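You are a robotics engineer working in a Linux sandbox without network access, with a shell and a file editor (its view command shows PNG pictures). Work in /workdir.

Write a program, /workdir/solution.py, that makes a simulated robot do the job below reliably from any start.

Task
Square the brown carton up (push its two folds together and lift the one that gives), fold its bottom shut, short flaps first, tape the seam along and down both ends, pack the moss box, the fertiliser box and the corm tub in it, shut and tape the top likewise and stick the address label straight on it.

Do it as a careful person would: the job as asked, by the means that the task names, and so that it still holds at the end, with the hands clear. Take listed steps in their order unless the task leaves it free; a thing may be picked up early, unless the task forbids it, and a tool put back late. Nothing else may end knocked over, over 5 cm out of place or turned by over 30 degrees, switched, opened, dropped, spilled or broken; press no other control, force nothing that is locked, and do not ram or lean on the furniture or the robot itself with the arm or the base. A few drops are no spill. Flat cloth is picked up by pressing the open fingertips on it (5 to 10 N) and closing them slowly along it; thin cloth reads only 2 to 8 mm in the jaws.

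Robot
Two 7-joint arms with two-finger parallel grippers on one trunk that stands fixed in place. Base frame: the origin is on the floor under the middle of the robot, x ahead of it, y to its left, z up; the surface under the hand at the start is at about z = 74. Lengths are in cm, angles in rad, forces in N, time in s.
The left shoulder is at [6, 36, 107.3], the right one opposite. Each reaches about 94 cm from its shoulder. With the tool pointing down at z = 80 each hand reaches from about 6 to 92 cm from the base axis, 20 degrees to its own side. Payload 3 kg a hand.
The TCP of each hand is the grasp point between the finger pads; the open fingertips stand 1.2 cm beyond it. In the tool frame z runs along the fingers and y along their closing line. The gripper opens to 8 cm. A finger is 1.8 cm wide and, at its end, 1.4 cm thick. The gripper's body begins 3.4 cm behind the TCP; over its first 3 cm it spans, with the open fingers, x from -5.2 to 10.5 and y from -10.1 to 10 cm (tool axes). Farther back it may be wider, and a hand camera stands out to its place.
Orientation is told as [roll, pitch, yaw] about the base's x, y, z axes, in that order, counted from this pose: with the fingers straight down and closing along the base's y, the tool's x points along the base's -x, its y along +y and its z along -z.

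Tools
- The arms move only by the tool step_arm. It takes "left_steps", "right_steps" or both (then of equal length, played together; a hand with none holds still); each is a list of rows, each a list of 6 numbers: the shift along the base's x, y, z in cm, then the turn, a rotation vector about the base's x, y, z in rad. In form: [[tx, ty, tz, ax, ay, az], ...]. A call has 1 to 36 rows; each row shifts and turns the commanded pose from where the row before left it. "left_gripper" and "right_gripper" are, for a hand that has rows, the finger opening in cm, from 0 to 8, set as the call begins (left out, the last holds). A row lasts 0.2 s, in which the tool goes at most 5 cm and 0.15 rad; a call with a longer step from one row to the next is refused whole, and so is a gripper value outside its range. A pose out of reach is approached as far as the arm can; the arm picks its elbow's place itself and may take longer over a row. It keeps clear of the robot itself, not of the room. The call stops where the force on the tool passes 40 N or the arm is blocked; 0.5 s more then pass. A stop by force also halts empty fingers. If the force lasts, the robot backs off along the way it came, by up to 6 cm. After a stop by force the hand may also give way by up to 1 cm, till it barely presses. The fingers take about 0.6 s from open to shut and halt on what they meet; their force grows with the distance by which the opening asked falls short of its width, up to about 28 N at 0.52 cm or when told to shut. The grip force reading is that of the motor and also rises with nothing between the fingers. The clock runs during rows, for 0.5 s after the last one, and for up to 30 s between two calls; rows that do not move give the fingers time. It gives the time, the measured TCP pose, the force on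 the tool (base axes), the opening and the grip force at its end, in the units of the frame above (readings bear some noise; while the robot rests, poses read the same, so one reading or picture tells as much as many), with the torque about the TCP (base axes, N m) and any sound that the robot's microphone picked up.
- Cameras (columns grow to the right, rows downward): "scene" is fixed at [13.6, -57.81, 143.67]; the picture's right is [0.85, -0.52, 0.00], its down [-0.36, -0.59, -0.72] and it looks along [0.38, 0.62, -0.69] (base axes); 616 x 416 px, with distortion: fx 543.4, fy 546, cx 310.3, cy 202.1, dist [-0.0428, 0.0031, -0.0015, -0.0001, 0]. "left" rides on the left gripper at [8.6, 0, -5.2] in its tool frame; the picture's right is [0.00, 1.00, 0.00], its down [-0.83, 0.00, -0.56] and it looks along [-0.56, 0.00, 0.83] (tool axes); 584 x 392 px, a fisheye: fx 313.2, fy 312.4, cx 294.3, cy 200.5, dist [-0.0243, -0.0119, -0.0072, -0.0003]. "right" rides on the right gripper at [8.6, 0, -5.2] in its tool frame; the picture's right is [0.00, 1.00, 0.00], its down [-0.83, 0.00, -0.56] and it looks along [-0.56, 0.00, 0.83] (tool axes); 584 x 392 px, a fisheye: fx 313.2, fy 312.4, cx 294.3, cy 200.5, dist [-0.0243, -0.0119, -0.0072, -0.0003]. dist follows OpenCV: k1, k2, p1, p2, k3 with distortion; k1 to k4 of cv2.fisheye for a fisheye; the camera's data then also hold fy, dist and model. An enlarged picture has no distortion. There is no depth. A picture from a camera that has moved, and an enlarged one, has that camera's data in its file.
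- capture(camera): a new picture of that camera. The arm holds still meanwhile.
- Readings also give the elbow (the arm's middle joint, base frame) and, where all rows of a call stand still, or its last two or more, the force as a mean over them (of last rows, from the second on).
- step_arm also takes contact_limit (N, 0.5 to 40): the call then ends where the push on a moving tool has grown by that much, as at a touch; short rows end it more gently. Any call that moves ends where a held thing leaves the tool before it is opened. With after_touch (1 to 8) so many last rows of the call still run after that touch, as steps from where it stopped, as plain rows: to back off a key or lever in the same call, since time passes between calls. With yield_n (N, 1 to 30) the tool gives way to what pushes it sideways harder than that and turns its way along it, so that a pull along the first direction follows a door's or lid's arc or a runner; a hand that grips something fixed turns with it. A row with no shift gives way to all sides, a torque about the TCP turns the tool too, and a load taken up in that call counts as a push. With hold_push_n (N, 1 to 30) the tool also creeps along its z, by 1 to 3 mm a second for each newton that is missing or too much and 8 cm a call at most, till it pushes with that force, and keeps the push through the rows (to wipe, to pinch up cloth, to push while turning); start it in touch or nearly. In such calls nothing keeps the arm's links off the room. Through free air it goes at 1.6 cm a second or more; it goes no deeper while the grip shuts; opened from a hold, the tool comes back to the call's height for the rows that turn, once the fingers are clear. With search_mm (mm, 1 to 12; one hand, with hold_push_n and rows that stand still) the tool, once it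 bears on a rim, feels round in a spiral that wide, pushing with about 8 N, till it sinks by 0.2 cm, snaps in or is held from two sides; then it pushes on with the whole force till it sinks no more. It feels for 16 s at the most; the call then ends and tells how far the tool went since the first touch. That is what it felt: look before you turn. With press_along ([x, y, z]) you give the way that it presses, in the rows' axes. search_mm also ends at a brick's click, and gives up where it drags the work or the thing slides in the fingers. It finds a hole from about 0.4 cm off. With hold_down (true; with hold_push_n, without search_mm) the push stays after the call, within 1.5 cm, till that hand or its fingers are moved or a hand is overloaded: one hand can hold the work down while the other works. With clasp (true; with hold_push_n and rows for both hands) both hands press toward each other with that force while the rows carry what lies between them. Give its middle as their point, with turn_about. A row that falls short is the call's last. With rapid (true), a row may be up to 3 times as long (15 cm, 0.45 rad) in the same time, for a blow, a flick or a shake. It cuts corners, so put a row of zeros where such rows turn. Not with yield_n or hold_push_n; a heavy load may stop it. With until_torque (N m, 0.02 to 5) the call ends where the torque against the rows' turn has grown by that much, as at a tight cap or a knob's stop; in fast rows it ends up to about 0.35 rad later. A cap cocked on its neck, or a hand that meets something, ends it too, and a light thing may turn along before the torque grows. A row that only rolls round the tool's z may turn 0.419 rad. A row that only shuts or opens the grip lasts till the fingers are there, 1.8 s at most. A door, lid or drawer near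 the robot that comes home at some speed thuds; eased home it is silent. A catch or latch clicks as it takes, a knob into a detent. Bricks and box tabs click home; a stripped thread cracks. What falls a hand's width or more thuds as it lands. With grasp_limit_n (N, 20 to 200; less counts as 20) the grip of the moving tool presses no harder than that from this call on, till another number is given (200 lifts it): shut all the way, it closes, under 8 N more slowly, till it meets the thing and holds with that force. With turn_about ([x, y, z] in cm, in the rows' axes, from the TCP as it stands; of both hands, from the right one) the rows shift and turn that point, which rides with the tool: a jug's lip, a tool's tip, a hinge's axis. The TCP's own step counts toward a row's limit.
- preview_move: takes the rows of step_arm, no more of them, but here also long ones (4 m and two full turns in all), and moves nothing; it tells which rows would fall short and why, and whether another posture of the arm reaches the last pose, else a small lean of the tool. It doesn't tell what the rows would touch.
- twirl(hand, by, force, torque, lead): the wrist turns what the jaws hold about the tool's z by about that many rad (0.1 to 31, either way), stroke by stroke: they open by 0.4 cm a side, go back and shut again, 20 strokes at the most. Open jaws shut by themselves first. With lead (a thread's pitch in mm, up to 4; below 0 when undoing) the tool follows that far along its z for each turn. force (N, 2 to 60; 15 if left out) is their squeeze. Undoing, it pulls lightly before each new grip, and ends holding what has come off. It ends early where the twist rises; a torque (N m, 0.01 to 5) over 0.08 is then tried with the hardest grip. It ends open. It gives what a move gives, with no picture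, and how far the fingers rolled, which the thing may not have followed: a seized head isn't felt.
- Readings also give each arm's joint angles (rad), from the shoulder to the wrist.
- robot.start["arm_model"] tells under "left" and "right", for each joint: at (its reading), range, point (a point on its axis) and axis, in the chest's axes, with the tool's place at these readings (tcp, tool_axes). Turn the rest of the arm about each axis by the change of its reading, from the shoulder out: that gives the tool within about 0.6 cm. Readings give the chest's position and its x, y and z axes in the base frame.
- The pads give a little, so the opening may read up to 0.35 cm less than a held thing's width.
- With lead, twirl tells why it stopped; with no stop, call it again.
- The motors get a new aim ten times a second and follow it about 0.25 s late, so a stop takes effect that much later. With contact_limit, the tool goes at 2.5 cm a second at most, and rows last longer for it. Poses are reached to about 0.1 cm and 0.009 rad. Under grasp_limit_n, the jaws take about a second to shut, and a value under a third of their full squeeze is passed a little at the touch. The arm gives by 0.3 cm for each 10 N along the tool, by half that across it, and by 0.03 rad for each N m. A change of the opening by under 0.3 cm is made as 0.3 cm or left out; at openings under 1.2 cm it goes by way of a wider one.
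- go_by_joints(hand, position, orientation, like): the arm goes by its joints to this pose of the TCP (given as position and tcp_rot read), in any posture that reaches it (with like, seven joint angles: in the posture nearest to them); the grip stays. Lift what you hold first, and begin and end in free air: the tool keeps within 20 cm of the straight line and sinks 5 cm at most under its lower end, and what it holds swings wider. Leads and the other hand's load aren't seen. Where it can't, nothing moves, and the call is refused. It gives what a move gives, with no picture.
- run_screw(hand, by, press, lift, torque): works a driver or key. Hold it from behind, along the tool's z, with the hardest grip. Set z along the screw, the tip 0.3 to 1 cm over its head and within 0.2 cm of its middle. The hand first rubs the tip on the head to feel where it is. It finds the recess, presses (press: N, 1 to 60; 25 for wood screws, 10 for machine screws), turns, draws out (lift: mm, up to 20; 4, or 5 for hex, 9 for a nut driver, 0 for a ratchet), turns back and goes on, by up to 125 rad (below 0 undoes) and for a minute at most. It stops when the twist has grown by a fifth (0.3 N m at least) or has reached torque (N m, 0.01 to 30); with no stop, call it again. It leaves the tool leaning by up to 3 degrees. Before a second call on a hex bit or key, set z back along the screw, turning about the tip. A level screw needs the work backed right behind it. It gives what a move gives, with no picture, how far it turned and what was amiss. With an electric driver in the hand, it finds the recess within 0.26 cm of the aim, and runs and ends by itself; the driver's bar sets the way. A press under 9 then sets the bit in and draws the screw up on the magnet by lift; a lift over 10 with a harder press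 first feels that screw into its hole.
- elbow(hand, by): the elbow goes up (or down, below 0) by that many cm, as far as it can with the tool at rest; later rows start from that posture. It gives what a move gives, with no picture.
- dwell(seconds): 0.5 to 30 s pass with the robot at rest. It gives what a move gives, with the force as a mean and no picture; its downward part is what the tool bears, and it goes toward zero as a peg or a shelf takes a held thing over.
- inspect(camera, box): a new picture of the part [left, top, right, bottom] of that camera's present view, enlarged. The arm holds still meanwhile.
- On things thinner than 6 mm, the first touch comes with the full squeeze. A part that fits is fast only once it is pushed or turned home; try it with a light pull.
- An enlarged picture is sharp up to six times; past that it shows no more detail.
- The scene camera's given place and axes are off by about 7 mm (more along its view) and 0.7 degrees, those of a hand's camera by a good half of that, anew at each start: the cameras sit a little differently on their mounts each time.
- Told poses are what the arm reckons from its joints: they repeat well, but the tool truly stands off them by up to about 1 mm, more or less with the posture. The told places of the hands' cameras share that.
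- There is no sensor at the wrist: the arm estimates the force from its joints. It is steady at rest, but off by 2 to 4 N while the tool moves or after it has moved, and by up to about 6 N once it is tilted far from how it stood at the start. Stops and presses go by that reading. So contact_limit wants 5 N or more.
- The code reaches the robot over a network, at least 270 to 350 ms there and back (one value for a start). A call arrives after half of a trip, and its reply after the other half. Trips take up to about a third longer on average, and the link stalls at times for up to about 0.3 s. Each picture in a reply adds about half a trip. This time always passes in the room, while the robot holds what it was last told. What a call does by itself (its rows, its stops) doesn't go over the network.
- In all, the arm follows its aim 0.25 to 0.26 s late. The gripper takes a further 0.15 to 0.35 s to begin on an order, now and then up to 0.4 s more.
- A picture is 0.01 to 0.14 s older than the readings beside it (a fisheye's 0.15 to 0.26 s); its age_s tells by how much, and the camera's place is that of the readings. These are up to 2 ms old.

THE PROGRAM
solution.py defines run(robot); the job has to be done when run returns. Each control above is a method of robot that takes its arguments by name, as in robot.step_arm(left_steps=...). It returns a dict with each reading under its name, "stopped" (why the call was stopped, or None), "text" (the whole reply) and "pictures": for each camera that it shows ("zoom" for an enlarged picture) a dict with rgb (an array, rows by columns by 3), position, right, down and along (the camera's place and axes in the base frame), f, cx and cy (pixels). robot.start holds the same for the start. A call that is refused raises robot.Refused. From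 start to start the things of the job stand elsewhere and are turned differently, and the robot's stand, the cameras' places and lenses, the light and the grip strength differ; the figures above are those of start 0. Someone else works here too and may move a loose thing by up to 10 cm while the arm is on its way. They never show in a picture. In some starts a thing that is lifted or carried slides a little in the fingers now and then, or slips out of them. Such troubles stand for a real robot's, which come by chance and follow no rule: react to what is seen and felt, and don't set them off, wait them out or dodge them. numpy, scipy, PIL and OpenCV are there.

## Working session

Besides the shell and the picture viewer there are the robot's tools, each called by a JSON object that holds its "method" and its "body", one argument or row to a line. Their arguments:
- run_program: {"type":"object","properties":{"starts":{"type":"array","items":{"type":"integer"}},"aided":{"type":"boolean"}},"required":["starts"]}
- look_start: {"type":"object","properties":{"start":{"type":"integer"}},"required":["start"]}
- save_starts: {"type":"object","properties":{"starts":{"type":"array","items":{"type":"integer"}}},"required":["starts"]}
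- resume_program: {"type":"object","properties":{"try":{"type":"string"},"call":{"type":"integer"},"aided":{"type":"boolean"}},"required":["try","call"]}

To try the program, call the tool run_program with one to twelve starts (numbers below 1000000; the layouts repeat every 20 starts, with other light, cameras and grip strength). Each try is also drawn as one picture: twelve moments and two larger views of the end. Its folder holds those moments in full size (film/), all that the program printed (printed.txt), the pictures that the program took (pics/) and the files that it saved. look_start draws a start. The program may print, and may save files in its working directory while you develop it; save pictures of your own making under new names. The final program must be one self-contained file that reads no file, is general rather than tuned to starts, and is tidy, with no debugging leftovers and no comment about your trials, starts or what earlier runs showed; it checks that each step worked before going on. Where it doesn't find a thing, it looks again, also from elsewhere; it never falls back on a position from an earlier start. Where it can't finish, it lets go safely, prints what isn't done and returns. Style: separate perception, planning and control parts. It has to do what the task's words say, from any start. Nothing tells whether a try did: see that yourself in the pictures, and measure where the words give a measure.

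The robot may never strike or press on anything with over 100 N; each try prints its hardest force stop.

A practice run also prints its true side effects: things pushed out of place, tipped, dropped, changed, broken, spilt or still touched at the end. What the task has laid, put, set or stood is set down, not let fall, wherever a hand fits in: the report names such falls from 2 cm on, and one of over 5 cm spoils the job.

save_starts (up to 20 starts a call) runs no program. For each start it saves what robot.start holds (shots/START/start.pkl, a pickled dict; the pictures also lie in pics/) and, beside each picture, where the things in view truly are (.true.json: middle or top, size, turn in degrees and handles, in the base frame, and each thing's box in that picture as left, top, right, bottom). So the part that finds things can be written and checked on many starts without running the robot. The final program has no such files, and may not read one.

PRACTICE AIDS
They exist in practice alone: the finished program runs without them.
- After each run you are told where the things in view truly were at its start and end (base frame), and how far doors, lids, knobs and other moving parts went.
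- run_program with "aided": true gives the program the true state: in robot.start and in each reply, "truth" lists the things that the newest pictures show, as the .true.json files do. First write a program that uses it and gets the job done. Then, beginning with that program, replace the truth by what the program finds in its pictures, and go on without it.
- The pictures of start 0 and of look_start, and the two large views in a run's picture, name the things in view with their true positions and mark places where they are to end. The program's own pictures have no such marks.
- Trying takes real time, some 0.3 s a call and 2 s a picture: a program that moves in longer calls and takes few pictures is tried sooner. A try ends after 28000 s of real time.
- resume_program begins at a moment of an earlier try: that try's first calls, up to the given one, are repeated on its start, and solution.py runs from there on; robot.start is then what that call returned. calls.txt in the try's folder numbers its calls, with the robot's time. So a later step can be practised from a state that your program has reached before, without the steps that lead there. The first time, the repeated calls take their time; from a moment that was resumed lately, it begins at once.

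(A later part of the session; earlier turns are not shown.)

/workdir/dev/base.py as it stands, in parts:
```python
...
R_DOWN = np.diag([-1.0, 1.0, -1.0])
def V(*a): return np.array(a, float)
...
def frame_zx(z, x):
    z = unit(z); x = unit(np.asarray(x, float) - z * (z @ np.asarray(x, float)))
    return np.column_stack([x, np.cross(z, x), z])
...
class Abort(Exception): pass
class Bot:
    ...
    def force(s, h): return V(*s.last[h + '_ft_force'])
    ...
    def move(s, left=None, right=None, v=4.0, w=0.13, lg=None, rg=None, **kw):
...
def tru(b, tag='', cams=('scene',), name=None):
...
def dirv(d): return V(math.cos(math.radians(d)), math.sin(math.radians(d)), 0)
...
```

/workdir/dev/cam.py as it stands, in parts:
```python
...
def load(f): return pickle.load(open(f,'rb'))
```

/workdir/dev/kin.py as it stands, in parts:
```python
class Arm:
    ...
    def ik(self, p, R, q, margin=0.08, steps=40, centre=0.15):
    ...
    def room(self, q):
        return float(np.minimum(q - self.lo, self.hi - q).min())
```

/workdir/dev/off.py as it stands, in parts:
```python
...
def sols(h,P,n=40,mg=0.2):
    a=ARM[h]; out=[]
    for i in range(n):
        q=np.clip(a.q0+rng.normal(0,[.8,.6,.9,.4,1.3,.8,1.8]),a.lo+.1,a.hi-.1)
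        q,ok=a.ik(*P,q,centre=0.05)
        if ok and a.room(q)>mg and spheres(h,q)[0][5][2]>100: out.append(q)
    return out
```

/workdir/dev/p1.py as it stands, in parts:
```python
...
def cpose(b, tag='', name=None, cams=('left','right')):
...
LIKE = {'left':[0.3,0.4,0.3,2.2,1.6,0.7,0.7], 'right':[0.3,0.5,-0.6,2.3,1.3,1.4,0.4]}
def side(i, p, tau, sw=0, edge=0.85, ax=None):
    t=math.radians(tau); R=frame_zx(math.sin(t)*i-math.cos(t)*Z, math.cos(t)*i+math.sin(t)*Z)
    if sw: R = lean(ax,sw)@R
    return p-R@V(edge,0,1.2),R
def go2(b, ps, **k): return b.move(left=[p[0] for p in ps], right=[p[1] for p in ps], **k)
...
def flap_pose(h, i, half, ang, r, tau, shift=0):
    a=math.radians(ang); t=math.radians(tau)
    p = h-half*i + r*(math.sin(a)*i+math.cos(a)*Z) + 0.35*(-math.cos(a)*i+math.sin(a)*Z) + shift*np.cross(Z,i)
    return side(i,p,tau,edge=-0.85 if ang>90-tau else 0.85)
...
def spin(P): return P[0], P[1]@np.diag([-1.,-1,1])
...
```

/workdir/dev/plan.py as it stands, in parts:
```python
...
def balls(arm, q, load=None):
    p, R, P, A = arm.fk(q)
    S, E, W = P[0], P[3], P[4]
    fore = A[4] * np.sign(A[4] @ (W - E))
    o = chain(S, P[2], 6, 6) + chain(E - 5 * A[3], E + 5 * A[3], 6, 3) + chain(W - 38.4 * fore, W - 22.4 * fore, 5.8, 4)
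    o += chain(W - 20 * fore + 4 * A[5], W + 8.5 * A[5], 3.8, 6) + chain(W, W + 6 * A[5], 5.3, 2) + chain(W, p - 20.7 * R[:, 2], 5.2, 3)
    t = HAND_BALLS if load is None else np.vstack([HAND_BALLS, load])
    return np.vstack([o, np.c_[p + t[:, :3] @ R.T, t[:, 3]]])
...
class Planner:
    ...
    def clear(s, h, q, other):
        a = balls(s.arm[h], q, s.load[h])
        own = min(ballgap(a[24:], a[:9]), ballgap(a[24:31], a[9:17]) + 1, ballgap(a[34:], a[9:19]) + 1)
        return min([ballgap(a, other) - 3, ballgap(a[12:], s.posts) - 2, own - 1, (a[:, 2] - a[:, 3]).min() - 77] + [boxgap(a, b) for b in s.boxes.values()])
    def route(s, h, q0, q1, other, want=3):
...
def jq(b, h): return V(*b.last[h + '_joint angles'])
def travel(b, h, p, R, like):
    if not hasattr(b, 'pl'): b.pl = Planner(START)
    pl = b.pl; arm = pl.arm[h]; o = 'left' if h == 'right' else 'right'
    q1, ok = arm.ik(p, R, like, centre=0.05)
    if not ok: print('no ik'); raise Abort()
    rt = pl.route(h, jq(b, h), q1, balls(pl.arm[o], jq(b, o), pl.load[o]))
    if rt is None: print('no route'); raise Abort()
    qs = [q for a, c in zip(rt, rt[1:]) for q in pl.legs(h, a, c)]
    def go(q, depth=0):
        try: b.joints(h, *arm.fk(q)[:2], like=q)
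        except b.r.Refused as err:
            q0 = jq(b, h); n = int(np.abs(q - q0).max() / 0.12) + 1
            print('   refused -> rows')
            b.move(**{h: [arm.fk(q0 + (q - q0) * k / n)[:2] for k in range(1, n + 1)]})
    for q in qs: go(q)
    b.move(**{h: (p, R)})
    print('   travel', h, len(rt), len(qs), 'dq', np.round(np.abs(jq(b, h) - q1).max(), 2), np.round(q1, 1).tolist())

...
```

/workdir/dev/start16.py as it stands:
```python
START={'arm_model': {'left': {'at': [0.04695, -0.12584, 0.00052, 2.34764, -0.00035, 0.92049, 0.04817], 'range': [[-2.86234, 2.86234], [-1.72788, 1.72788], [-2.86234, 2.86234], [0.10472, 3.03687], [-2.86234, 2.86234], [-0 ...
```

```bash
cd /workdir
cat > /tmp/c2.py <<'E'
import sys; sys.path.insert(0,'/workdir/dev')
for f in ('base','kin','plan','start16','p1','g'): exec(open(f'/workdir/dev/{f}.py').read())
print=_print
pl=Planner(START)
rng=np.random.default_rng(0)
for m in (V(50,-18,80),V(40,-10,80),V(57,-27,80),V(40,-30,80),V(55,-10,80)):
  for cam in (1,-1):
    arm=pl.arm['left']; sols=[]
    for t in range(30):
        q=rng.uniform(arm.lo,arm.hi) if t else V(0.8,0.3,0,2,0,1,0.8+1.57*cam)
        q,ok=arm.ik(m-cam*4*Y,frame_zx(-Z,cam*Y),q,centre=0.1)
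        if ok: sols.append((t,round(arm.room(q),2),np.round(q,1).tolist()))
    print(m,cam,[s for s in sols if s[0]==0]); sols.sort(key=lambda s:-s[1]); print('    ',sols[:3])
E
python3 /tmp/c2.py
```

```text
[ 50. -18.  80.] 1 [(0, 0.38, [0.2, 1.3, 1.1, 1.3, -1.2, 1.2, -0.2])]
     [(20, 0.82, [0.9, 0.9, 0.1, 1.4, -0.1, 0.8, -0.6]), (25, 0.82, [0.9, 0.9, 0.0, 1.4, -0.0, 0.8, -0.6]), (28, 0.82, [0.8, 0.9, 0.1, 1.4, -0.1, 0.8, -0.6])]
[ 50. -18.  80.] -1 [(0, 0.27, [1.7, 1.3, -1.2, 1.6, 1.3, 1.2, 1.8])]
     [(25, 0.4, [-0.1, 1.3, 1.2, 1.6, -1.3, 1.2, -3.2]), (9, 0.37, [0.0, 1.2, 1.1, 1.6, -1.1, 1.1, -3.3]), (12, 0.31, [-0.1, 1.4, 1.3, 1.6, -1.4, 1.3, -3.2])]
[ 40. -10.  80.] 1 [(0, 0.51, [-0.1, 1.2, 1.2, 1.9, -1.3, 1.1, 0.1])]
     [(18, 1.06, [0.5, 0.6, 0.4, 2.0, -0.4, 0.6, -0.3]), (5, 1.05, [1.3, 0.6, -0.3, 2.0, 0.3, 0.6, -0.8]), (3, 1.04, [0.8, 0.6, 0.2, 2.0, -0.2, 0.6, -0.4])]
[ 40. -10.  80.] -1 [(0, 0.37, [2.0, 1.0, -1.1, 2.1, 1.2, 0.9, 1.7])]
     [(17, 0.5, [-0.1, 0.8, 1.0, 2.2, -1.0, 0.8, -3.2]), (15, 0.43, [-1.0, -1.3, 1.8, 2.1, 1.5, 1.2, 1.6]), (22, 0.39, [-1.1, -1.1, 2.0, 2.1, 1.3, 1.0, 1.7])]
[ 57. -27.  80.] 1 []
     []
[ 57. -27.  80.] -1 []
     [(8, 0.15, [0.3, 1.5, 1.2, 0.9, -1.3, 1.3, -3.5]), (5, 0.14, [0.4, 1.4, 1.1, 0.9, -1.2, 1.3, -3.5]), (3, 0.13, [0.4, 1.4, 1.1, 0.9, -1.2, 1.3, -3.5])]
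[ 40. -30.  80.] 1 [(0, 0.33, [0.6, 1.4, 1.0, 0.9, -1.1, 1.3, -0.1])]
     [(7, 0.61, [1.2, 1.1, -0.2, 1.0, 0.2, 1.0, -0.5]), (29, 0.58, [0.9, 1.1, 0.4, 1.0, -0.4, 1.0, -0.3]), (3, 0.46, [-1.6, -1.3, 2.4, 1.0, 0.8, 1.2, -0.7])]
[ 40. -30.  80.] -1 []
     [(24, 0.45, [0.4, 1.1, 0.8, 1.5, -0.9, 1.0, -3.2]), (28, 0.45, [0.4, 1.1, 0.8, 1.5, -0.9, 1.0, -3.2]), (1, 0.4, [0.3, 1.3, 1.2, 1.4, -1.3, 1.2, -3.1])]
[ 55. -10.  80.] 1 [(0, 0.41, [-0.0, 1.3, 1.2, 1.5, -1.3, 1.2, -0.2])]
     [(1, 0.9, [0.9, 0.8, -0.2, 1.6, 0.2, 0.8, -0.9]), (11, 0.85, [0.4, 0.9, 0.4, 1.5, -0.5, 0.8, -0.5]), (18, 0.42, [-0.0, 1.3, 1.2, 1.5, -1.2, 1.2, -0.2])]
[ 55. -10.  80.] -1 [(0, 0.4, [1.6, 1.1, -1.0, 1.7, 1.1, 1.0, 1.7])]
     [(2, 0.41, [-1.5, -1.1, 2.1, 1.7, 1.1, 1.0, 1.7]), (0, 0.4, [1.6, 1.1, -1.0, 1.7, 1.1, 1.0, 1.7]), (9, 0.4, [1.6, 1.1, -1.0, 1.7, 1.1, 1.0, 1.7])]
```

```bash
cd /workdir; cat >> dev/p1.py <<'E'
def spread(b, m, e):
    h = m+4.55*Z; f=np.cross(Z,e)
    def P(a,r,tau,up=0):
        a=math.radians(a); out=[]
        for i in (f,-f):
            p=h-6.5*i+r*(math.sin(a)*i+math.cos(a)*Z)+0.2*(math.cos(a)*i-math.sin(a)*Z)+up*Z
            out.append(spin(side(i,p,tau,edge=-0.85)))
        return out
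    l,r=P(22,5.4,30,8)
    travel(b,'right',r[0]+V(2,-3,4),r[1],[0.2,0.3,0,1.8,0,1.5,-3.0])
    travel(b,'left',l[0]+V(-3,3,4),l[1],[1.0,0.1,0.3,2.4,-1.0,1.0,-0.0])
    go2(b,[P(22,5.4,30,4)],v=2,lg=5,rg=5); go2(b,[P(22,5.4,30)],v=1); cpose(b,'in',name='s0',cams=('scene','left','right'))
    go2(b,[P(0,5,28),P(-20,5,22),P(-40,5,15)],v=0.5); cpose(b,'-40',cams=('scene',))
    go2(b,[P(-60,5,8),P(-80,5,0),P(-100,5,0)],v=0.5); cpose(b,'-100',cams=('scene',),name='s1')
    b.last=b.r.dwell(seconds=5)
    go2(b,[P(-70,5,5),P(-40,5,10),P(-30,6,15,3)],v=1); cpose(b,'rest',cams=('scene',))
    l,r=b.cmd['left'],b.cmd['right']
    b.move(left=(l[0]+V(-3,6,12),l[1]),right=(r[0]+V(0,-10,12),r[1]))
def pack(b, name, m, e, s, cam, width, height, floor, like):
    T=tru(b,'goods',cams=('left',))
    if name not in T:
        travel(b,'left',V(55,14,104),R_DOWN,[0.3,0,0,2.2,0,1,0.3]); T=tru(b,'goods',cams=('left',))
    G=T[name]; print(G); g=V(*G['centre']); top=g[2]+height/2
    u=dirv(G['yaw']) if G['size'][0]>G['size'][1] else dirv(G['yaw']+90)
    if name=='corm tub': u=-X
    if u@V(-1,0.5,0)<0: u=-u
    R=frame_zx(-Z,u); p=V(g[0],g[1],top-0.1)
    travel(b,'left',p+10*Z,R,[0.3,0,0,2.2,0,1,0.3]); b.move(left=(p+2*Z,R),lg=min(8,width+2.5),v=2); b.move(left=(p,R),v=0.5)
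    b.move(left=(p,R),lg=0,grasp_limit_n=20); b.last=b.r.dwell(seconds=1); print('grip',b.last['left_opening'],b.last['left_grip_force'])
    b.move(left=[(p+2*Z,R)],v=0.7); b.move(left=(V(p[0],p[1],101),R),v=3); print('up',b.last['left_opening'],b.force('left'))
    R2=frame_zx(-Z,-cam*e); q=m+s*e
    at=lambda z,ds=0:(V(q[0],q[1],z)+ds*e,R2)
    travel(b,'left',*at(101,-cam*1),like); b.move(left=at(92,-cam*1),v=3); b.move(left=[at(86,-cam*1),at(83)],v=1); cpose(b,'83',cams=('left',))
    z=max(80.2,floor+height-0.1+0.15)
    b.move(left=at(z),v=0.3,contact_limit=25); T=tru(b,'low',cams=('left','scene'),name='low_'+name[:4]); print(b.last['left_position'],T.get(name))
    b.move(left=[b.cmd['left']]*5,lg=width+1.2); b.move(left=[at(86,-cam*0.5)],v=1);b.move(left=[at(101,-cam*1)],v=3); T=tru(b,'out',cams=('left',),name='out_'+name[:4]); print(T.get(name)); 
    return cpose(b,'out',cams=('left',))
E
cat > dev/r2.py <<'E'
def run(robot):
    try: main(Bot(robot), robot)
    except Abort: pass
def main(b, robot):
    m=V(49.85,-18.05,78.7); e=dirv(-91)
    spread(b,m,e)
    travel(b,'right',V(45,-48,108),R_DOWN,like=[0,0,0,2.2,0,1,0])
    m,e,t=cpose(b,'spread',cams=('scene','left'),name='s2')
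    m,e,t=pack(b,'moss box',m,e,4.0,1,4.5,4.0,74.8,[0.9,0.9,0,1.4,0,0.8,-0.6])
    m,e,t=pack(b,'fertiliser box',m,e,4.0,1,4,3,78.8,[0.9,0.9,0,1.4,0,0.8,-0.6])
    m,e,t=pack(b,'corm tub',m,e,-4.2,-1,5.1,5.2,74.8,[0,1.2,1.1,1.6,-1.1,1.1,-3.3])
E
./mkr
```

```text
(no output)
```

{"method": "resume_program", "body": {
  "try": "045_start16",
  "call": 218,
  "aided": true
}}

```text
start 16: the program ran to its end; ended at 430 s after 6 calls; force stops 0; side effects: none; picture: runs/046_start16/film.png
truly, at the start (base frame, cm): brown carton middle [46.3, -8.7, 74.2], turned -107.0 degrees; moss box middle [50.7, 20.8, 76.0], turned -178.0 degrees; brown carton inside top [42.5, -7.5, 80.8], turned -107.0 degrees; fertiliser box middle [50.4, 8.2, 75.5], turned 41.0 degrees; corm tub middle [40.1, 19.6, 76.6], turned 119.0 degrees; address label middle [63.3, 18.0, 81.5], turned -85.0 degrees; brown carton back top flap middle [50.1, -23.4, 75.0], turned to 0.0 degrees (shut 90.0, open 0.0); brown carton right top flap middle [48.7, -26.6, 74.4], turned to -0.0 degrees (shut 90.0, open 0.0); brown carton back wall middle [42.6, -21.1, 75.0], turned to 178.0 degrees (shut 90.0, open 0.0); label feeder middle [67.2, 18.3, 77.7], turned -85.0 degrees; brown carton front top flap middle [53.9, -11.0, 74.2], turned to 0.0 degrees (shut 90.0, open 0.0); brown carton right wall middle [41.5, -24.5, 74.4], turned to 2.0 degrees (shut 90.0, open 0.0); brown carton left top flap middle [54.5, -7.5, 74.8], turned to 0.0 degrees (shut 90.0, open 0.0); green tape gun middle [51.8, -42.9, 76.9], turned 2.0 degrees; brown carton left wall middle [47.3, -5.3, 74.8], turned to 2.0 degrees (shut 90.0, open 0.0); brown carton back bottom flap middle [35.0, -18.8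, 75.0], turned to 0.0 degrees (shut 90.0, open 0.0)
truly, at the end (base frame, cm): brown carton middle [56.5, -18.1, 78.7], turned -91.0 degrees; moss box middle [50.7, 20.8, 76.0], turned -178.0 degrees; fertiliser box middle [56.1, 6.1, 75.5], turned 39.0 degrees; corm tub middle [40.1, 19.6, 76.6], turned 119.0 degrees; address label middle [63.3, 18.0, 81.5], turned -85.0 degrees; brown carton front top flap middle [56.4, -18.1, 86.6], turned to 1.0 degrees (shut 90.0, open 0.0); brown carton right top flap middle [49.7, -28.2, 86.2], turned to -0.0 degrees (shut 90.0, open 0.0); brown carton back top flap middle [43.2, -18.0, 86.6], turned to 1.0 degrees (shut 90.0, open 0.0); brown carton left top flap middle [50.0, -7.8, 86.2], turned to -0.7 degrees (shut 90.0, open 0.0); brown carton right wall middle [49.7, -28.2, 78.7], turned to 89.1 degrees (shut 90.0, open 0.0); brown carton back wall middle [43.1, -18.0, 78.7], turned to 90.9 degrees (shut 90.0, open 0.0); brown carton left wall middle [50.0, -7.9, 78.7], turned to 89.1 degrees (shut 90.0, open 0.0); brown carton front bottom flap middle [53.2, -18.0, 74.2], turned to 90.3 degrees (shut 90.0, open 0.0); brown carton right bottom flap middle [49.7, -24.9, 74.6], turned to 89.9 degrees (shut 90.0, open 0.0); brown carton back bottom flap middle [46.4, -18.1, 74.2], turned to 90.1 degrees (shut 90.0, open 0.0); brown carton left bottom flap middle [50.0, -11.2, 74.6], turned to 89.9 degrees (shut 90.0, open 0.0)
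truly, parts that move: brown carton back top flap turns from 90 (shut) to 0 (open) degrees: 0 at the start, 0 to 1 on the way, 1 at the end; brown carton right top flap turns from 90 (shut) to 0 (open) degrees: -0 at the start, -0 to -0 on the way, -0 at the end; brown carton back wall turns from 90 (shut) to 0 (open) degrees: 178 at the start, 90.9 to 178 on the way, 90.9 at the end; brown carton front top flap turns from 90 (shut) to 0 (open) degrees: 0 at the start, 0 to 1.8 on the way, 1 at the end; brown carton right wall turns from 90 (shut) to 0 (open) degrees: 2 at the start, 2 to 89.1 on the way, 89.1 at the end; brown carton left top flap turns from 90 (shut) to 0 (open) degrees: 0 at the start, -4.4 to 0.1 on the way, -0.7 at the end; brown carton left wall turns from 90 (shut) to 0 (open) degrees: 2 at the start, 2 to 89.1 on the way, 89.1 at the end; brown carton back bottom flap turns from 90 (shut) to 0 (open) degrees: 0 at the start, 0 to 90.3 on the way, 90.1 at the end
```

```bash
cd /workdir; ./lg; rm -f /tmp/a.png; ./pv 3 0.7 s0 s1 low_moss out_moss out_fert out_corm; tail -3 $(./last)/calls.txt | cut -c1-200
```

```text
   refused -> rows
   travel right 2 1 dq 0.35 [0.2, 0.3, 0.0, 1.8, 0.1, 1.6, -2.9]
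   refused -> rows
SHORT left 17.11 0.855 t: 430.1
left_position: [53.95, -4.69, 107.23]
left_tcp_rot: [0.021, -0.508, 3.131]
left_ft_force: [-7.2, 9.7, 0.2]
left_moment: [-0.64, -0.39, 0.14]
left_opening: 3.03
left_grip_force: 0.1
left_joint angles: [0.211, 0.602, 0.56, 1.283, 0.044, 1.707, -2.403]
left_elbow: [28.2, 26.81, 129.4]
left han
 t=430.1 
    l [53.95, -4.69, 107.23] [0.021, -0.508, 3.131] F [-7.2, 9.7, 0.2] op 3.03 0.1 q [0.21, 0.6, 0.56, 1.28, 0.04, 1.71, -2.4]
    r [56.15, -21.48, 101.64] [-0.033, -0.548, 3.11] F [6.5, -10.9, 0.2] op 4.99 0.0 q [-0.12, 0.32, 0.37, 1.78, 0.07, 1.58, -2.85]
220 427.1 s step_arm
221 428.2 s step_arm
222 430.1 s step_armTraceback (most recent call last):
  File "/workdir/dev/tile.py", line 14, in <module>
    cv2.imwrite(out,np.vstack([np.hstack(T[i:i+cols]) for i in range(0,len(T),cols)]))
                    ~~~~~~~~~^^^^^^^^^^^^^^^^^^^^^^^^^^^^^^^^^^^^^^^^^^^^^^^^^^^^^^^^
    return _nx.concatenate(arrs, 0, dtype=dtype, casting=casting)
           ~~~~~~~~~~~~~~~^^^^^^^^^^^^^^^^^^^^^^^^^^^^^^^^^^^^^^^
ValueError: need at least one array to concatenate
```

```bash
cd /workdir; tail -8 $(./last)/calls.txt | cut -c1-300; cat > /tmp/c3.py <<'E'
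import sys; sys.path.insert(0,'/workdir/dev')
for f in ('base','kin','plan','start16','p1','g'): exec(open(f'/workdir/dev/{f}.py').read())
print=_print
pl=Planner(START)
m=V(49.85,-18.05,78.7); e=dirv(-91)
h = m+4.55*Z; f=np.cross(Z,e)
def P(a,r,tau,up=0):
        a=math.radians(a); out=[]
        for i in (f,-f):
            p=h-6.5*i+r*(math.sin(a)*i+math.cos(a)*Z)+0.2*(math.cos(a)*i-math.sin(a)*Z)+up*Z
            out.append(spin(side(i,p,tau,edge=-0.85)))
        return out
l,r=P(22,5.4,30,8); print(l,r)
ql,ok=pl.arm['left'].ik(l[0]+V(-3,3,4),l[1],[1.0,0.1,0.3,2.4,-1.0,1.0,-0.0],centre=0.05); print(ql,ok)
qr=V(-0.12, 0.32, 0.37, 1.78, 0.07, 1.58, -2.85)
print(pl.clear('left',ql,balls(pl.arm['right'],qr)))
E
python3 /tmp/c3.py; grep -h -i refus runs/*/printed.txt runs/*/calls.txt | sort | uniq -c | head
```

```text
215 413.3 s step_arm
216 413.7 s capture
217 414.2 s capture
218 414.9 s capture
219 423.6 s step_arm
220 427.1 s step_arm
221 428.2 s step_arm
222 430.1 s step_arm
(array([ 45.69506688, -17.97747537,  97.64610198]), array([[-8.65893504e-01,  1.74524064e-02,  4.99923848e-01],
       [ 1.51142273e-02,  9.99847695e-01, -8.72620322e-03],
       [-5.00000000e-01,  8.67361738e-19, -8.66025404e-01]])) (array([ 54.00493312, -18.12252463,  97.64610198]), array([[ 8.65893504e-01, -1.74524064e-02, -4.99923848e-01],
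       [-1.51142273e-02, -9.99847695e-01,  8.72620322e-03],
       [-5.00000000e-01,  8.67361738e-19, -8.66025404e-01]]))
[ 0.93005882  0.19583338  0.09312376  2.04728758 -0.71395878  0.73138744
  1.50328123] True
8.311284760999758
      3 Refused: it found no way there; nothing moved
      1 ['Refused', 'start']
```

```bash
cd /workdir; python3 - <<'E'
s=open('dev/plan.py').read()
s=s.replace("    rt = pl.route(","    c1=pl.clear(h,q1,balls(pl.arm[o], jq(b, o), pl.load[o]))\n    if c1<-1.5: print('goal blocked',c1); raise Abort()\n    rt = pl.route(")
open('dev/plan.py','w').write(s)
s=open('dev/r2.py').read()
s=s.replace("    spread(b,m,e)","    travel(b,'left',V(40,5,108),R_DOWN,like=[0.5,0,0,2.2,0,1,0.5])\n    spread(b,m,e)")
open('dev/r2.py','w').write(s)
E
./mkr
```

```text
(no output)
```

{"method": "resume_program", "body": {
  "try": "045_start16",
  "call": 218,
  "aided": true
}}

```text
start 16: the program ran to its end; ended at 583 s after 90 calls; force stops 0; side effects: none; picture: runs/047_start16/film.png
truly, at the start (base frame, cm): brown carton middle [46.3, -8.7, 74.2], turned -107.0 degrees; moss box middle [50.7, 20.8, 76.0], turned -178.0 degrees; brown carton inside top [42.5, -7.5, 80.8], turned -107.0 degrees; fertiliser box middle [50.4, 8.2, 75.5], turned 41.0 degrees; corm tub middle [40.1, 19.6, 76.6], turned 119.0 degrees; address label middle [63.3, 18.0, 81.5], turned -85.0 degrees; brown carton back top flap middle [50.1, -23.4, 75.0], turned to 0.0 degrees (shut 90.0, open 0.0); brown carton right top flap middle [48.7, -26.6, 74.4], turned to -0.0 degrees (shut 90.0, open 0.0); brown carton back wall middle [42.6, -21.1, 75.0], turned to 178.0 degrees (shut 90.0, open 0.0); label feeder middle [67.2, 18.3, 77.7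], turned -85.0 degrees; brown carton front top flap middle [53.9, -11.0, 74.2], turned to 0.0 degrees (shut 90.0, open 0.0); brown carton right wall middle [41.5, -24.5, 74.4], turned to 2.0 degrees (shut 90.0, open 0.0); brown carton left top flap middle [54.5, -7.5, 74.8], turned to 0.0 degrees (shut 90.0, open 0.0); green tape gun middle [51.8, -42.9, 76.9], turned 2.0 degrees; brown carton left wall middle [47.3, -5.3, 74.8], turned to 2.0 degrees (shut 90.0, open 0.0); brown carton back bottom flap middle [35.0, -18.8, 75.0], turned to 0.0 degrees (shut 90.0, open 0.0)
truly, at the end (base frame, cm): brown carton middle [57.0, -18.4, 78.7], turned -94.0 degrees; moss box middle [50.1, -22.0, 76.7], turned 172.0 degrees; brown carton inside top [50.4, -18.0, 74.8], turned -94.0 degrees; fertiliser box middle [50.1, -22.2, 80.2], turned -94.0 degrees; corm tub middle [49.8, -13.9, 77.3], turned -152.0 degrees; address label middle [63.3, 18.0, 81.5], turned -85.0 degrees; brown carton left top flap middle [51.0, -8.0, 86.2], turned to 1.4 degrees (shut 90.0, open 0.0); brown carton back top flap middle [40.9, -17.6, 85.1], turned to -56.7 degrees (shut 90.0, open 0.0); brown carton front top flap middle [59.8, -18.6, 85.1], turned to -57.9 degrees (shut 90.0, open 0.0); brown carton right top flap middle [49.7, -28.3, 86.2], turned to -0.0 degrees (shut 90.0, open 0.0); brown carton back wall middle [43.7, -17.8, 78.7], turned to 90.9 degrees (shut 90.0, open 0.0); brown carton left wall middle [51.0, -7.9, 78.7], turned to 89.1 degrees (shut 90.0, open 0.0); brown carton right wall middle [49.7, -28.3, 78.7], turned to 89.1 degrees (shut 90.0, open 0.0); brown carton left bottom flap middle [50.8, -11.3, 74.6], turned to 89.8 degrees (shut 90.0, open 0.0); brown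 carton back bottom flap middle [47.0, -18.0, 74.2], turned to 90.0 degrees (shut 90.0, open 0.0); brown carton front bottom flap middle [53.7, -18.2, 74.2], turned to 90.2 degrees (shut 90.0, open 0.0)
truly, parts that move: brown carton back top flap turns from 90 (shut) to 0 (open) degrees: 0 at the start, -98 to 1 on the way, -56.7 at the end; brown carton right top flap turns from 90 (shut) to 0 (open) degrees: -0 at the start, -0 to -0 on the way, -0 at the end; brown carton back wall turns from 90 (shut) to 0 (open) degrees: 178 at the start, 90.9 to 178 on the way, 90.9 at the end; brown carton front top flap turns from 90 (shut) to 0 (open) degrees: 0 at the start, -99.8 to 1 on the way, -57.9 at the end; brown carton right wall turns from 90 (shut) to 0 (open) degrees: 2 at the start, 2 to 89.1 on the way, 89.1 at the end; brown carton left top flap turns from 90 (shut) to 0 (open) degrees: 0 at the start, -0.7 to 1.5 on the way, 1.4 at the end; brown carton left wall turns from 90 (shut) to 0 (open) degrees: 2 at the start, 2 to 89.1 on the way, 89.1 at the end; brown carton back bottom flap turns from 90 (shut) to 0 (open) degrees: 0 at the start, 0 to 90.1 on the way, 90 at the end
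```

```bash
cd /workdir; ./lg; rm -f /tmp/a.png; ./pv 3 0.7 s0 s1 low_moss out_moss out_fert out_corm; tail -3 $(./last)/calls.txt | cut -c1-200
```

```text
   travel left 2 1 dq 0.03 [0.6, -0.3, 0.1, 2.3, 0.0, 1.1, 0.7]
   travel right 2 1 dq 0.07 [0.2, 0.3, 0.0, 1.8, 0.1, 1.6, -2.9]
   travel left 2 1 dq 0.01 [0.9, 0.2, 0.1, 2.0, -0.7, 0.7, 1.5]
## in C[56.5, -18.1, 78.7] y-91.0 t90 BBF=90.1 BTF=1 BW=90.9 FBF=90.3 FTF=1 LBF=89.9 LW=89.1 RBF=89.9 RW=89.1  FL [0.6, -1.2, 1.4] FR [-0.7, -2.5, 1.1]
   m [ 49.85 -18.05  78.7 ] e [-0.02 -1.    0.  ] t [-0. -0.  1.]
## -40 C[56.5, -18.0, 78.7] y-91.0 t90 BBF=90 BTF=-34.4 BW=90.9 FBF=90.3 FTF=-37.3 LW=89.1 RBF=89.9 RW=89.1  FL [6.7, -0.9, 3.8] FR [-6.7, -0.7, 4.7]
   m [ 49.85 -18.    78.7 ] e [-0.02 -1.    0.  ] t [-0. -0.  1.]
## -100 C[56.5, -18.0, 78.7] y-91.0 t90 BBF=90 BTF=-96.9 BW=90.9 FBF=90.2 FTF=-98.9 LBF=89.9 LW=89.1 RBF=89.9 RW=89.1  FL [-2.3, 1.2, 8.8] FR [-0.8, 0.4, 9.8]
   m [ 49.85 -18.    78.7 ] e [-0.01 -1.    0.  ] t [-0. -0.  1.]
## rest C[56.6, -18.0, 78.7] y-91.0 t90 BBF=90 BTF=-56.7 BW=90.9 FBF=90.2 FTF=-58 LW=89.1 RBF=89.9 RW=89.1  FL [-0.4, -1.0, -1.0] FR [3.1, -1.5, -0.6]
   m [ 49.85 -18.    78.7 ] e [-0.02 -1.    0.  ] t [-0. -0.  1.]
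   travel right 2 1 dq 0.0 [-0.1, -0.4, -0.1, 2.5, -0.1, 1.1, -0.2]
## spread C[56.6, -18.0, 78.7] y-91.0 t90 BBF=90 BTF=-56.7 BW=90.9 FTF=-58 LBF=89.9 LW=89.1  FL [-1.2, 0.0, 0.4] FR [1.8, -0.5, 0.1]
   m [ 49.9 -18.   78.7] e [-0.02 -1.    0.  ] t [-0. -0.  1.]
## goods C[56.6, -18.0, 78.7] y-91.0 t90 BBF=90 BTF=-56.7 BW=90.9 FTF=-58 LBF=89.9 LW=89.1  FL [-1.2, 0.0, 0.4] FR [1.8, -0.5, 0.1]
{'name': 'moss box', 'centre': [50.7, 20.8, 76.0], 'size': [4.5, 9.5, 4.0], 'yaw': -178.0, 'tilt': 0, 'foot_top_z': [74.0, 78.0]}
   travel left 2 1 dq 0.03 [0.3, 0.1, 0.0, 2.5, -0.0, 0.5, -1.2]
grip 4.37 17.8
up 4.37 [-0.7 -0.7 -1.7]
   travel left 2 1 dq 0.06 [0.9, 0.6, 0.0, 1.4, -0.0, 1.2, -0.7]
## 83 C[56.6, -18.0, 78.7] y-91.0 t90 BBF=90 BTF=-56.7 BW=90.9 FBF=90.2 FTF=-58 LBF=89.9 LW=89.1 RBF=89.9 RW=89.1  FL [-0.2, 0.1, -0.3] FR [0.9, -1.5, -0.6]
   m [ 49.85 -18.    78.7 ] e [-0.02 -1.    0.  ] t [-0. -0.  1.]
## low C[56.6, -18.0, 78.7] y-91.0 t90 BBF=90 BTF=-73 BW=90.9 FBF=90.2 FTF=-74.4 LBF=89.9 LW=89.1 RBF=89.9 RW=89.1  FL [-0.3, 0.8, 9.3] FR [0.9, -1.5, -0.7]
[50.0, -22.07, 80.75] {'name': 'moss box', 'centre': [50.0, -22.1, 78.8], 'size': [4.5, 9.5, 4.0], 'yaw': 179.0, 'tilt': 0, 'foot_top_z': [76.8, 80.8]}
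## out C[56.5, -17.9, 78.7] y-91.0 t90 BBF=90 BTF=-56.7 BW=90.9 FBF=90.2 FTF=-58 LW=89.1 RBF=89.8 RW=89.1  FL [0.6, -1.2, -1.6] FR [0.7, -1.8, -0.5]
{'name': 'moss box', 'centre': [49.7, -21.8, 76.7], 'size': [4.5, 9.5, 4.0], 'yaw': 175.0, 'tilt': 0, 'foot_top_z': [74.7, 78.7]}
## out C[56.5, -17.9, 78.7] y-91.0 t90 BBF=90 BTF=-56.7 BW=90.9 FBF=90.2 FTF=-58 LW=89.1 RBF=89.8 RW=89.1  FL [0.6, -1.2, -1.6] FR [0.7, -1.8, -0.5]
   m [ 49.75 -17.9   78.7 ] e [-0.02 -1.    0.  ] t [-0. -0.  1.]
## goods C[56.5, -17.9, 78.7] y-91.0 t90 BBF=90 BTF=-56.7 BW=90.9 FBF=90.2 FTF=-58 LW=89.1 RBF=89.8 RW=89.1  FL [0.6, -1.2, -1.6] FR [0.7, -1.8, -0.5]
{'name': 'fertiliser box', 'centre': [56.1, 6.1, 75.5], 'size': [7.0, 4.0, 3.0], 'yaw': 39.0, 'tilt': 0, 'foot_top_z': [74.0, 77.0]}
   travel left 2 1 dq 0.01 [0.5, 0.4, 0.0, 2.1, -0.0, 0.6, 1.2]
grip 3.9 17.8
up 3.9 [-0.2 -1.2 -1. ]
   travel left 2 1 dq 0.03 [0.9, 0.6, 0.0, 1.4, -0.0, 1.2, -0.7]
## 83 C[56.5, -17.9, 78.7] y-91.0 t90 BBF=90 BTF=-56.7 BW=90.9 FBF=90.2 FTF=-58 LBF=89.8 RBF=89.8 RW=89.1  FL [-0.1, -0.7, -0.4] FR [1.0, -0.2, -0.1]
   m [ 49.8 -17.9  78.7] e [-0.02 -1.    0.  ] t [-0. -0.  1.]
## low C[56.5, -17.9, 78.7] y-91.0 t90 BBF=90 BTF=-56.7 BW=90.9 FBF=90.2 FTF=-58 LBF=89.8 LW=89.1 RBF=89.8 RW=89.1  FL [-0.3, -1.4, -0.2] FR [1.1, -0.2, -0.1]
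[49.71, -21.95, 81.82] {'name': 'fertiliser box', 'centre': [49.7, -22.0, 80.4], 'size': [7.0, 4.0, 3.0], 'yaw': -91.0, 'tilt': 0, 'foot_top_z': [78.9, 81.9]}
## out C[56.5, -17.9, 78.7] y-91.0 t90 BBF=90 BTF=-56.7 BW=90.9 FBF=90.2 FTF=-57.9 LW=89.1 RBF=89.8 RW=89.1  FL [0.5, 0.0, -0.6] FR [0.2, -0.7, 0.3]
{'name': 'fertiliser box', 'centre': [49.7, -21.9, 80.2], 'size': [7.0, 4.0, 3.0], 'yaw': -91.0, 'tilt': 0, 'foot_top_z': [78.7, 81.7]}
## out C[56.5, -17.9, 78.7] y-91.0 t90 BBF=90 BTF=-56.7 BW=90.9 FBF=90.2 FTF=-57.9 LW=89.1 RBF=89.8 RW=89.1  FL [0.5, 0.0, -0.6] FR [0.2, -0.7, 0.3]
   m [ 49.75 -17.9   78.7 ] e [-0.02 -1.    0.  ] t [-0. -0.  1.]
## goods C[56.5, -17.9, 78.7] y-91.0 t90 BBF=90 BTF=-56.7 BW=90.9 FBF=90.2 FTF=-57.9 LW=89.1 RBF=89.8 RW=89.1  FL [0.5, 0.0, -0.6] FR [0.2, -0.7, 0.3]
{'name': 'corm tub', 'centre': [40.1, 19.6, 76.6], 'size': [5.1, 5.1, 5.2], 'yaw': 119.0, 'tilt': 0, 'foot_top_z': [74.0, 79.1]}
   travel left 2 1 dq 0.02 [0.4, -0.1, 0.1, 2.8, 0.0, 0.5, 0.4]
grip 4.99 18.1
up 4.99 [ 0.4  0.3 -2.2]
   travel left 2 2 dq 0.01 [-0.1, 1.1, 1.5, 1.6, -1.1, 1.5, -3.3]
## 83 C[57.0, -18.4, 78.7] y-94.0 t90 BBF=90 BTF=-56.7 BW=90.9 FBF=90.2 FTF=-57.9 LBF=89.8 LTF=1.5 LW=89.1 RBF=89.8 RW=89.1  FL [-0.7, 0.3, -1.1] FR [0.3, 0.4, 1.8]
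   m [ 50.35 -18.1   78.7 ] e [-0.06 -1.    0.  ] t [-0. -0.  1.]
## low C[57.0, -18.4, 78.7] y-94.0 t90 BBF=90 BTF=-82.3 BW=90.9 FBF=90.2 FTF=-68.8 LBF=89.8 LTF=1.5 LW=89.1 RBF=89.8 RW=89.1  FL [-1.9, 1.3, 9.9] FR [0.4, 0.3, 1.8]
[49.79, -13.81, 80.6] {'name': 'corm tub', 'centre': [49.8, -13.8, 78.0], 'size': [5.1, 5.1, 5.2], 'yaw': -152.0, 'tilt': 1, 'foot_top_z': [75.4, 80.6]}
## out C[57.0, -18.4, 78.7] y-94.0 t90 BBF=90 BTF=-56.7 BW=90.9 FBF=90.2 FTF=-57.9 LBF=89.8 LTF=1.4 LW=89.1 RW=89.1  FL [-0.3, -1.3, -1.1] FR [1.8, -0.4, 1.3]
{'name': 'corm tub', 'centre': [49.8, -13.9, 77.3], 'size': [5.1, 5.1, 5.2], 'yaw': -152.0, 'tilt': 0, 'foot_top_z': [74.7, 79.9]}
## out C[57.0, -18.4, 78.7] y-94.0 t90 BBF=90 BTF=-56.7 BW=90.9 FBF=90.2 FTF=-57.9 LBF=89.8 LTF=1.4 LW=89.1 RW=89.1  FL [-0.3, -1.3, -1.1] FR [1.8, -0.4, 1.3]
   m [ 50.35 -18.1   78.7 ] e [-0.06 -1.    0.  ] t [-0. -0.  1.]
306 581.5 s step_arm
307 581.9 s capture
308 582.5 s capture
```

View /tmp/a.png

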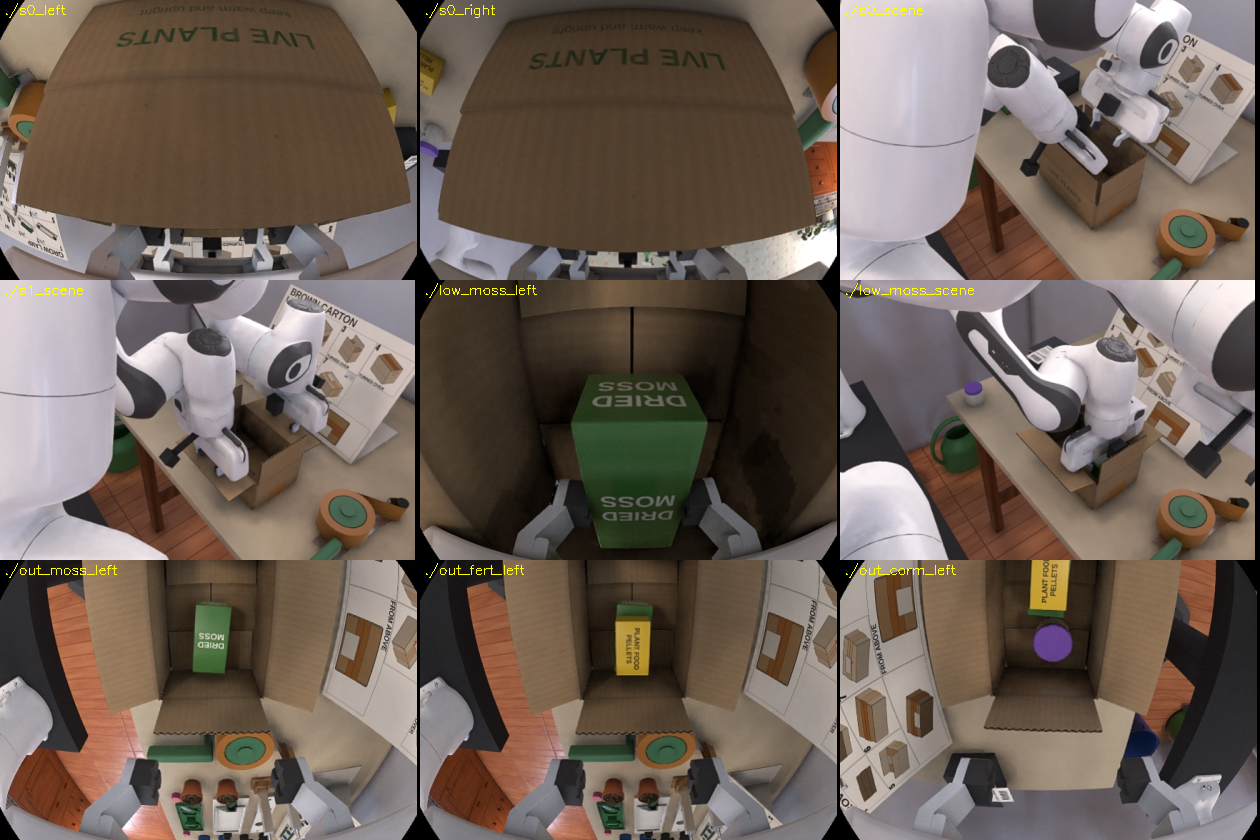

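```bash
cd /workdir
cat >> dev/p1.py <<'E'
def short2(b, m, e, ends=(113,99), a0=-25):
    h = m+4.2*Z
    P = lambda a,r,t: [flap_pose(h,i,10,min(a,lim),r,t) for i,lim in zip((e,-e),ends)]
    for k,hh in enumerate(('left','right')):
        p,R=P(a0,4.5,60)[k]; travel(b,hh,p-4*R[:,2]+8*Z,R,LIKE[hh])
    go2(b,[P(a0,4.5,60)],lg=4,rg=4, v=2)
    go2(b,[P(0,4,60),P(20,3.6,56),P(40,3,52),P(60,2.7,50),P(90,2.4,48)],v=0.5)
    go2(b,[P(120,2.3,46)],v=0.2)
    if max(ends)>120: go2(b,[P(150,2.3,44)],v=0.15)
    b.last=b.r.dwell(seconds=6); cpose(b,'shut',cams=('left','right'),name='sh')
    go2(b,[P(90,2.3,46),[(p-5*R[:,2]+3*Z,R) for p,R in P(90,2.3,44)]],v=0.5)
    go2(b,[[side(i,h-20*i+16*Z,50) for i in (e,-e)]])
def push_pose(h,i,a,r,tau,flip=False):
    A=math.radians(a); t=math.radians(tau); zt=math.sin(t)*i-math.cos(t)*Z
    if a<-tau: p=h-6.5*i+6.5*(math.sin(A)*i+math.cos(A)*Z)+(6.5-r)*zt-0.3*i
    else: p=h-6.5*i+r*(math.sin(A)*i+math.cos(A)*Z)+0.35*(-math.cos(A)*i+math.sin(A)*Z)
    P=side(i,p,tau,edge=-0.85 if a>90-tau else 0.85)
    return spin(P) if flip else P
def long2(b, m, e, a0=-57):
    h = m+4.55*Z; f=np.cross(Z,e)
    A=lambda z,s=0,x=2.5: spin(side(-f,m+(4.2+0.35+z)*Z+x*f+s*e,8,edge=0))
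    B=lambda a,r,tau: push_pose(h,f,a,r,tau)
    p,R=B(a0-12,5,68); travel(b,'left',p-4*R[:,2]+2*Z,R,[1.0,0.1,0.3,2.4,-1.4,1.0,-0.8])
    travel(b,'right',*A(12,1.3),[0.2,0.3,0,1.8,0,1.5,-3.0])
    b.move(right=A(5.5,1.3),rg=8,v=2); b.move(right=[A(3,1),A(2.2,0),A(-0.3)],v=0.4); cpose(b,'held',cams=('right','scene'),name='held')
    b.move(left=(p,R),lg=5,v=1.5)
    for a,r,t in ((a0/2,5.2,64),(0,5.4,60),(20,5.2,58),(45,4.6,55),(70,4,52),(92,3.6,50)):
        b.move(left=B(a,r,t),v=0.5); cpose(b,'b%d'%a,cams=('left',))
    b.move(left=(b.cmd['left'][0]-0.3*Z,b.cmd['left'][1]),v=0.2)
    b.move(right=A(8,0,3),v=1.5); cpose(b,'left holds',cams=('right',))
    C=lambda a,r,tau: push_pose(h,-f,a,r,tau,True)
    p,R=C(a0,5,5); b.move(right=[(p+1.5*f+7*Z,R)],v=2,rg=5); b.move(right=(p+1.5*f,R),v=1)
    for a,r,t in ((a0,5,5),(a0*2/3,5,10),(a0/3,5,15),(0,5,20),(20,4.8,20),(45,4.5,20),(70,4,20),(92,3.6,20)):
        b.move(right=C(a,r,t),v=0.5); cpose(b,'c%d'%a,cams=('right',))
    b.last=b.r.dwell(seconds=6); cpose(b,'both',cams=('left','right','scene'),name='both')
    go2(b,[[B(60,3.6,50),C(60,3.6,20)],[B(20,5,50),C(20,5,20)],[B(-10,12,50),C(-10,12,20)]],v=1); cpose(b,'rest',cams=('left','right'))
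E
cat > dev/r2.py <<'E'
def run(robot):
    try: main(Bot(robot), robot)
    except Abort: pass
def main(b, robot):
    m=V(50.35,-18.1,78.7); e=dirv(-94)
    b.move(left=(V(50,0,108),b.cmd['left'][1]))
    short2(b,m,e)
    m,e,t=cpose(b,'short',cams=('scene','left','right'),name='s2')
    long2(b,m,e)
E
./mkr
```

```text
(no output)
```

{"method": "resume_program", "body": {
  "try": "047_start16",
  "call": 308,
  "aided": true
}}

```text
start 16: the program ran to its end; ended at 654 s after 34 calls; force stops 0; side effects: carton left top is still touched; carton back top is still touched; carton front top is still touched; picture: runs/048_start16/film.png
truly, at the start (base frame, cm): brown carton middle [46.3, -8.7, 74.2], turned -107.0 degrees; moss box middle [50.7, 20.8, 76.0], turned -178.0 degrees; brown carton inside top [42.5, -7.5, 80.8], turned -107.0 degrees; fertiliser box middle [50.4, 8.2, 75.5], turned 41.0 degrees; corm tub middle [40.1, 19.6, 76.6], turned 119.0 degrees; address label middle [63.3, 18.0, 81.5], turned -85.0 degrees; brown carton back top flap middle [50.1, -23.4, 75.0], turned to 0.0 degrees (shut 90.0, open 0.0); brown carton right top flap middle [48.7, -26.6, 74.4], turned to -0.0 degrees (shut 90.0, open 0.0); brown carton back wall middle [42.6, -21.1, 75.0], turned to 178.0 degrees (shut 90.0, open 0.0); label feeder middle [67.2, 18.3, 77.7], turned -85.0 degrees; brown carton front top flap middle [53.9, -11.0, 74.2], turned to 0.0 degrees (shut 90.0, open 0.0); brown carton right wall middle [41.5, -24.5, 74.4], turned to 2.0 degrees (shut 90.0, open 0.0); brown carton left top flap middle [54.5, -7.5, 74.8], turned to 0.0 degrees (shut 90.0, open 0.0); green tape gun middle [51.8, -42.9, 76.9], turned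 2.0 degrees; brown carton left wall middle [47.3, -5.3, 74.8], turned to 2.0 degrees (shut 90.0, open 0.0); brown carton back bottom flap middle [35.0, -18.8, 75.0], turned to 0.0 degrees (shut 90.0, open 0.0)
truly, at the end (base frame, cm): brown carton middle [54.4, -6.0, 78.7], turned -49.0 degrees; moss box middle [51.8, -13.5, 77.3], turned -143.0 degrees; brown carton inside top [49.0, -10.6, 75.4], turned -49.0 degrees; fertiliser box middle [52.2, -13.4, 80.8], turned -50.0 degrees; corm tub middle [45.3, -6.9, 78.0], turned -111.0 degrees; address label middle [63.3, 18.0, 81.5], turned -85.0 degrees; brown carton left top flap middle [44.4, -3.4, 86.4], turned to 27.8 degrees (shut 90.0, open 0.0); brown carton front top flap middle [57.3, -3.6, 83.1], turned to -86.4 degrees (shut 90.0, open 0.0); brown carton left wall middle [42.8, -2.7, 79.4], turned to 89.0 degrees (shut 90.0, open 0.0); brown carton back top flap middle [42.8, -16.2, 86.7], turned to -56.7 degrees (shut 90.0, open 0.0); brown carton front bottom flap middle [51.5, -8.5, 74.5], turned to 90.0 degrees (shut 90.0, open 0.0); brown carton back wall middle [44.4, -14.8, 80.1], turned to 91.0 degrees (shut 90.0, open 0.0); brown carton right top flap middle [56.6, -17.6, 86.8], turned to -0.0 degrees (shut 90.0, open 0.0); brown carton left bottom flap middle [44.7, -5.4, 75.2], turned to 89.6 degrees (shut 90.0, open 0.0); brown carton back bottom flap middle [46.6, -13.0, 75.2], turned to 89.9 degrees (shut 90.0, open 0.0); brown carton right wall middle [56.0, -18.2, 79.4], turned to 89.0 degrees (shut 90.0, open 0.0)
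truly, parts that move: brown carton back top flap turns from 90 (shut) to 0 (open) degrees: 0 at the start, -98 to 1 on the way, -56.7 at the end; brown carton right top flap turns from 90 (shut) to 0 (open) degrees: -0 at the start, -0 to -0 on the way, -0 at the end; brown carton back wall turns from 90 (shut) to 0 (open) degrees: 178 at the start, 90.9 to 178 on the way, 91 at the end; brown carton front top flap turns from 90 (shut) to 0 (open) degrees: 0 at the start, -99.8 to 1 on the way, -86.4 at the end; brown carton right wall turns from 90 (shut) to 0 (open) degrees: 2 at the start, 2 to 89.1 on the way, 89 at the end; brown carton left top flap turns from 90 (shut) to 0 (open) degrees: 0 at the start, -1.2 to 27.8 on the way, 27.8 at the end; brown carton left wall turns from 90 (shut) to 0 (open) degrees: 2 at the start, 2 to 89.1 on the way, 89 at the end; brown carton back bottom flap turns from 90 (shut) to 0 (open) degrees: 0 at the start, 0 to 90.1 on the way, 89.9 at the end
```

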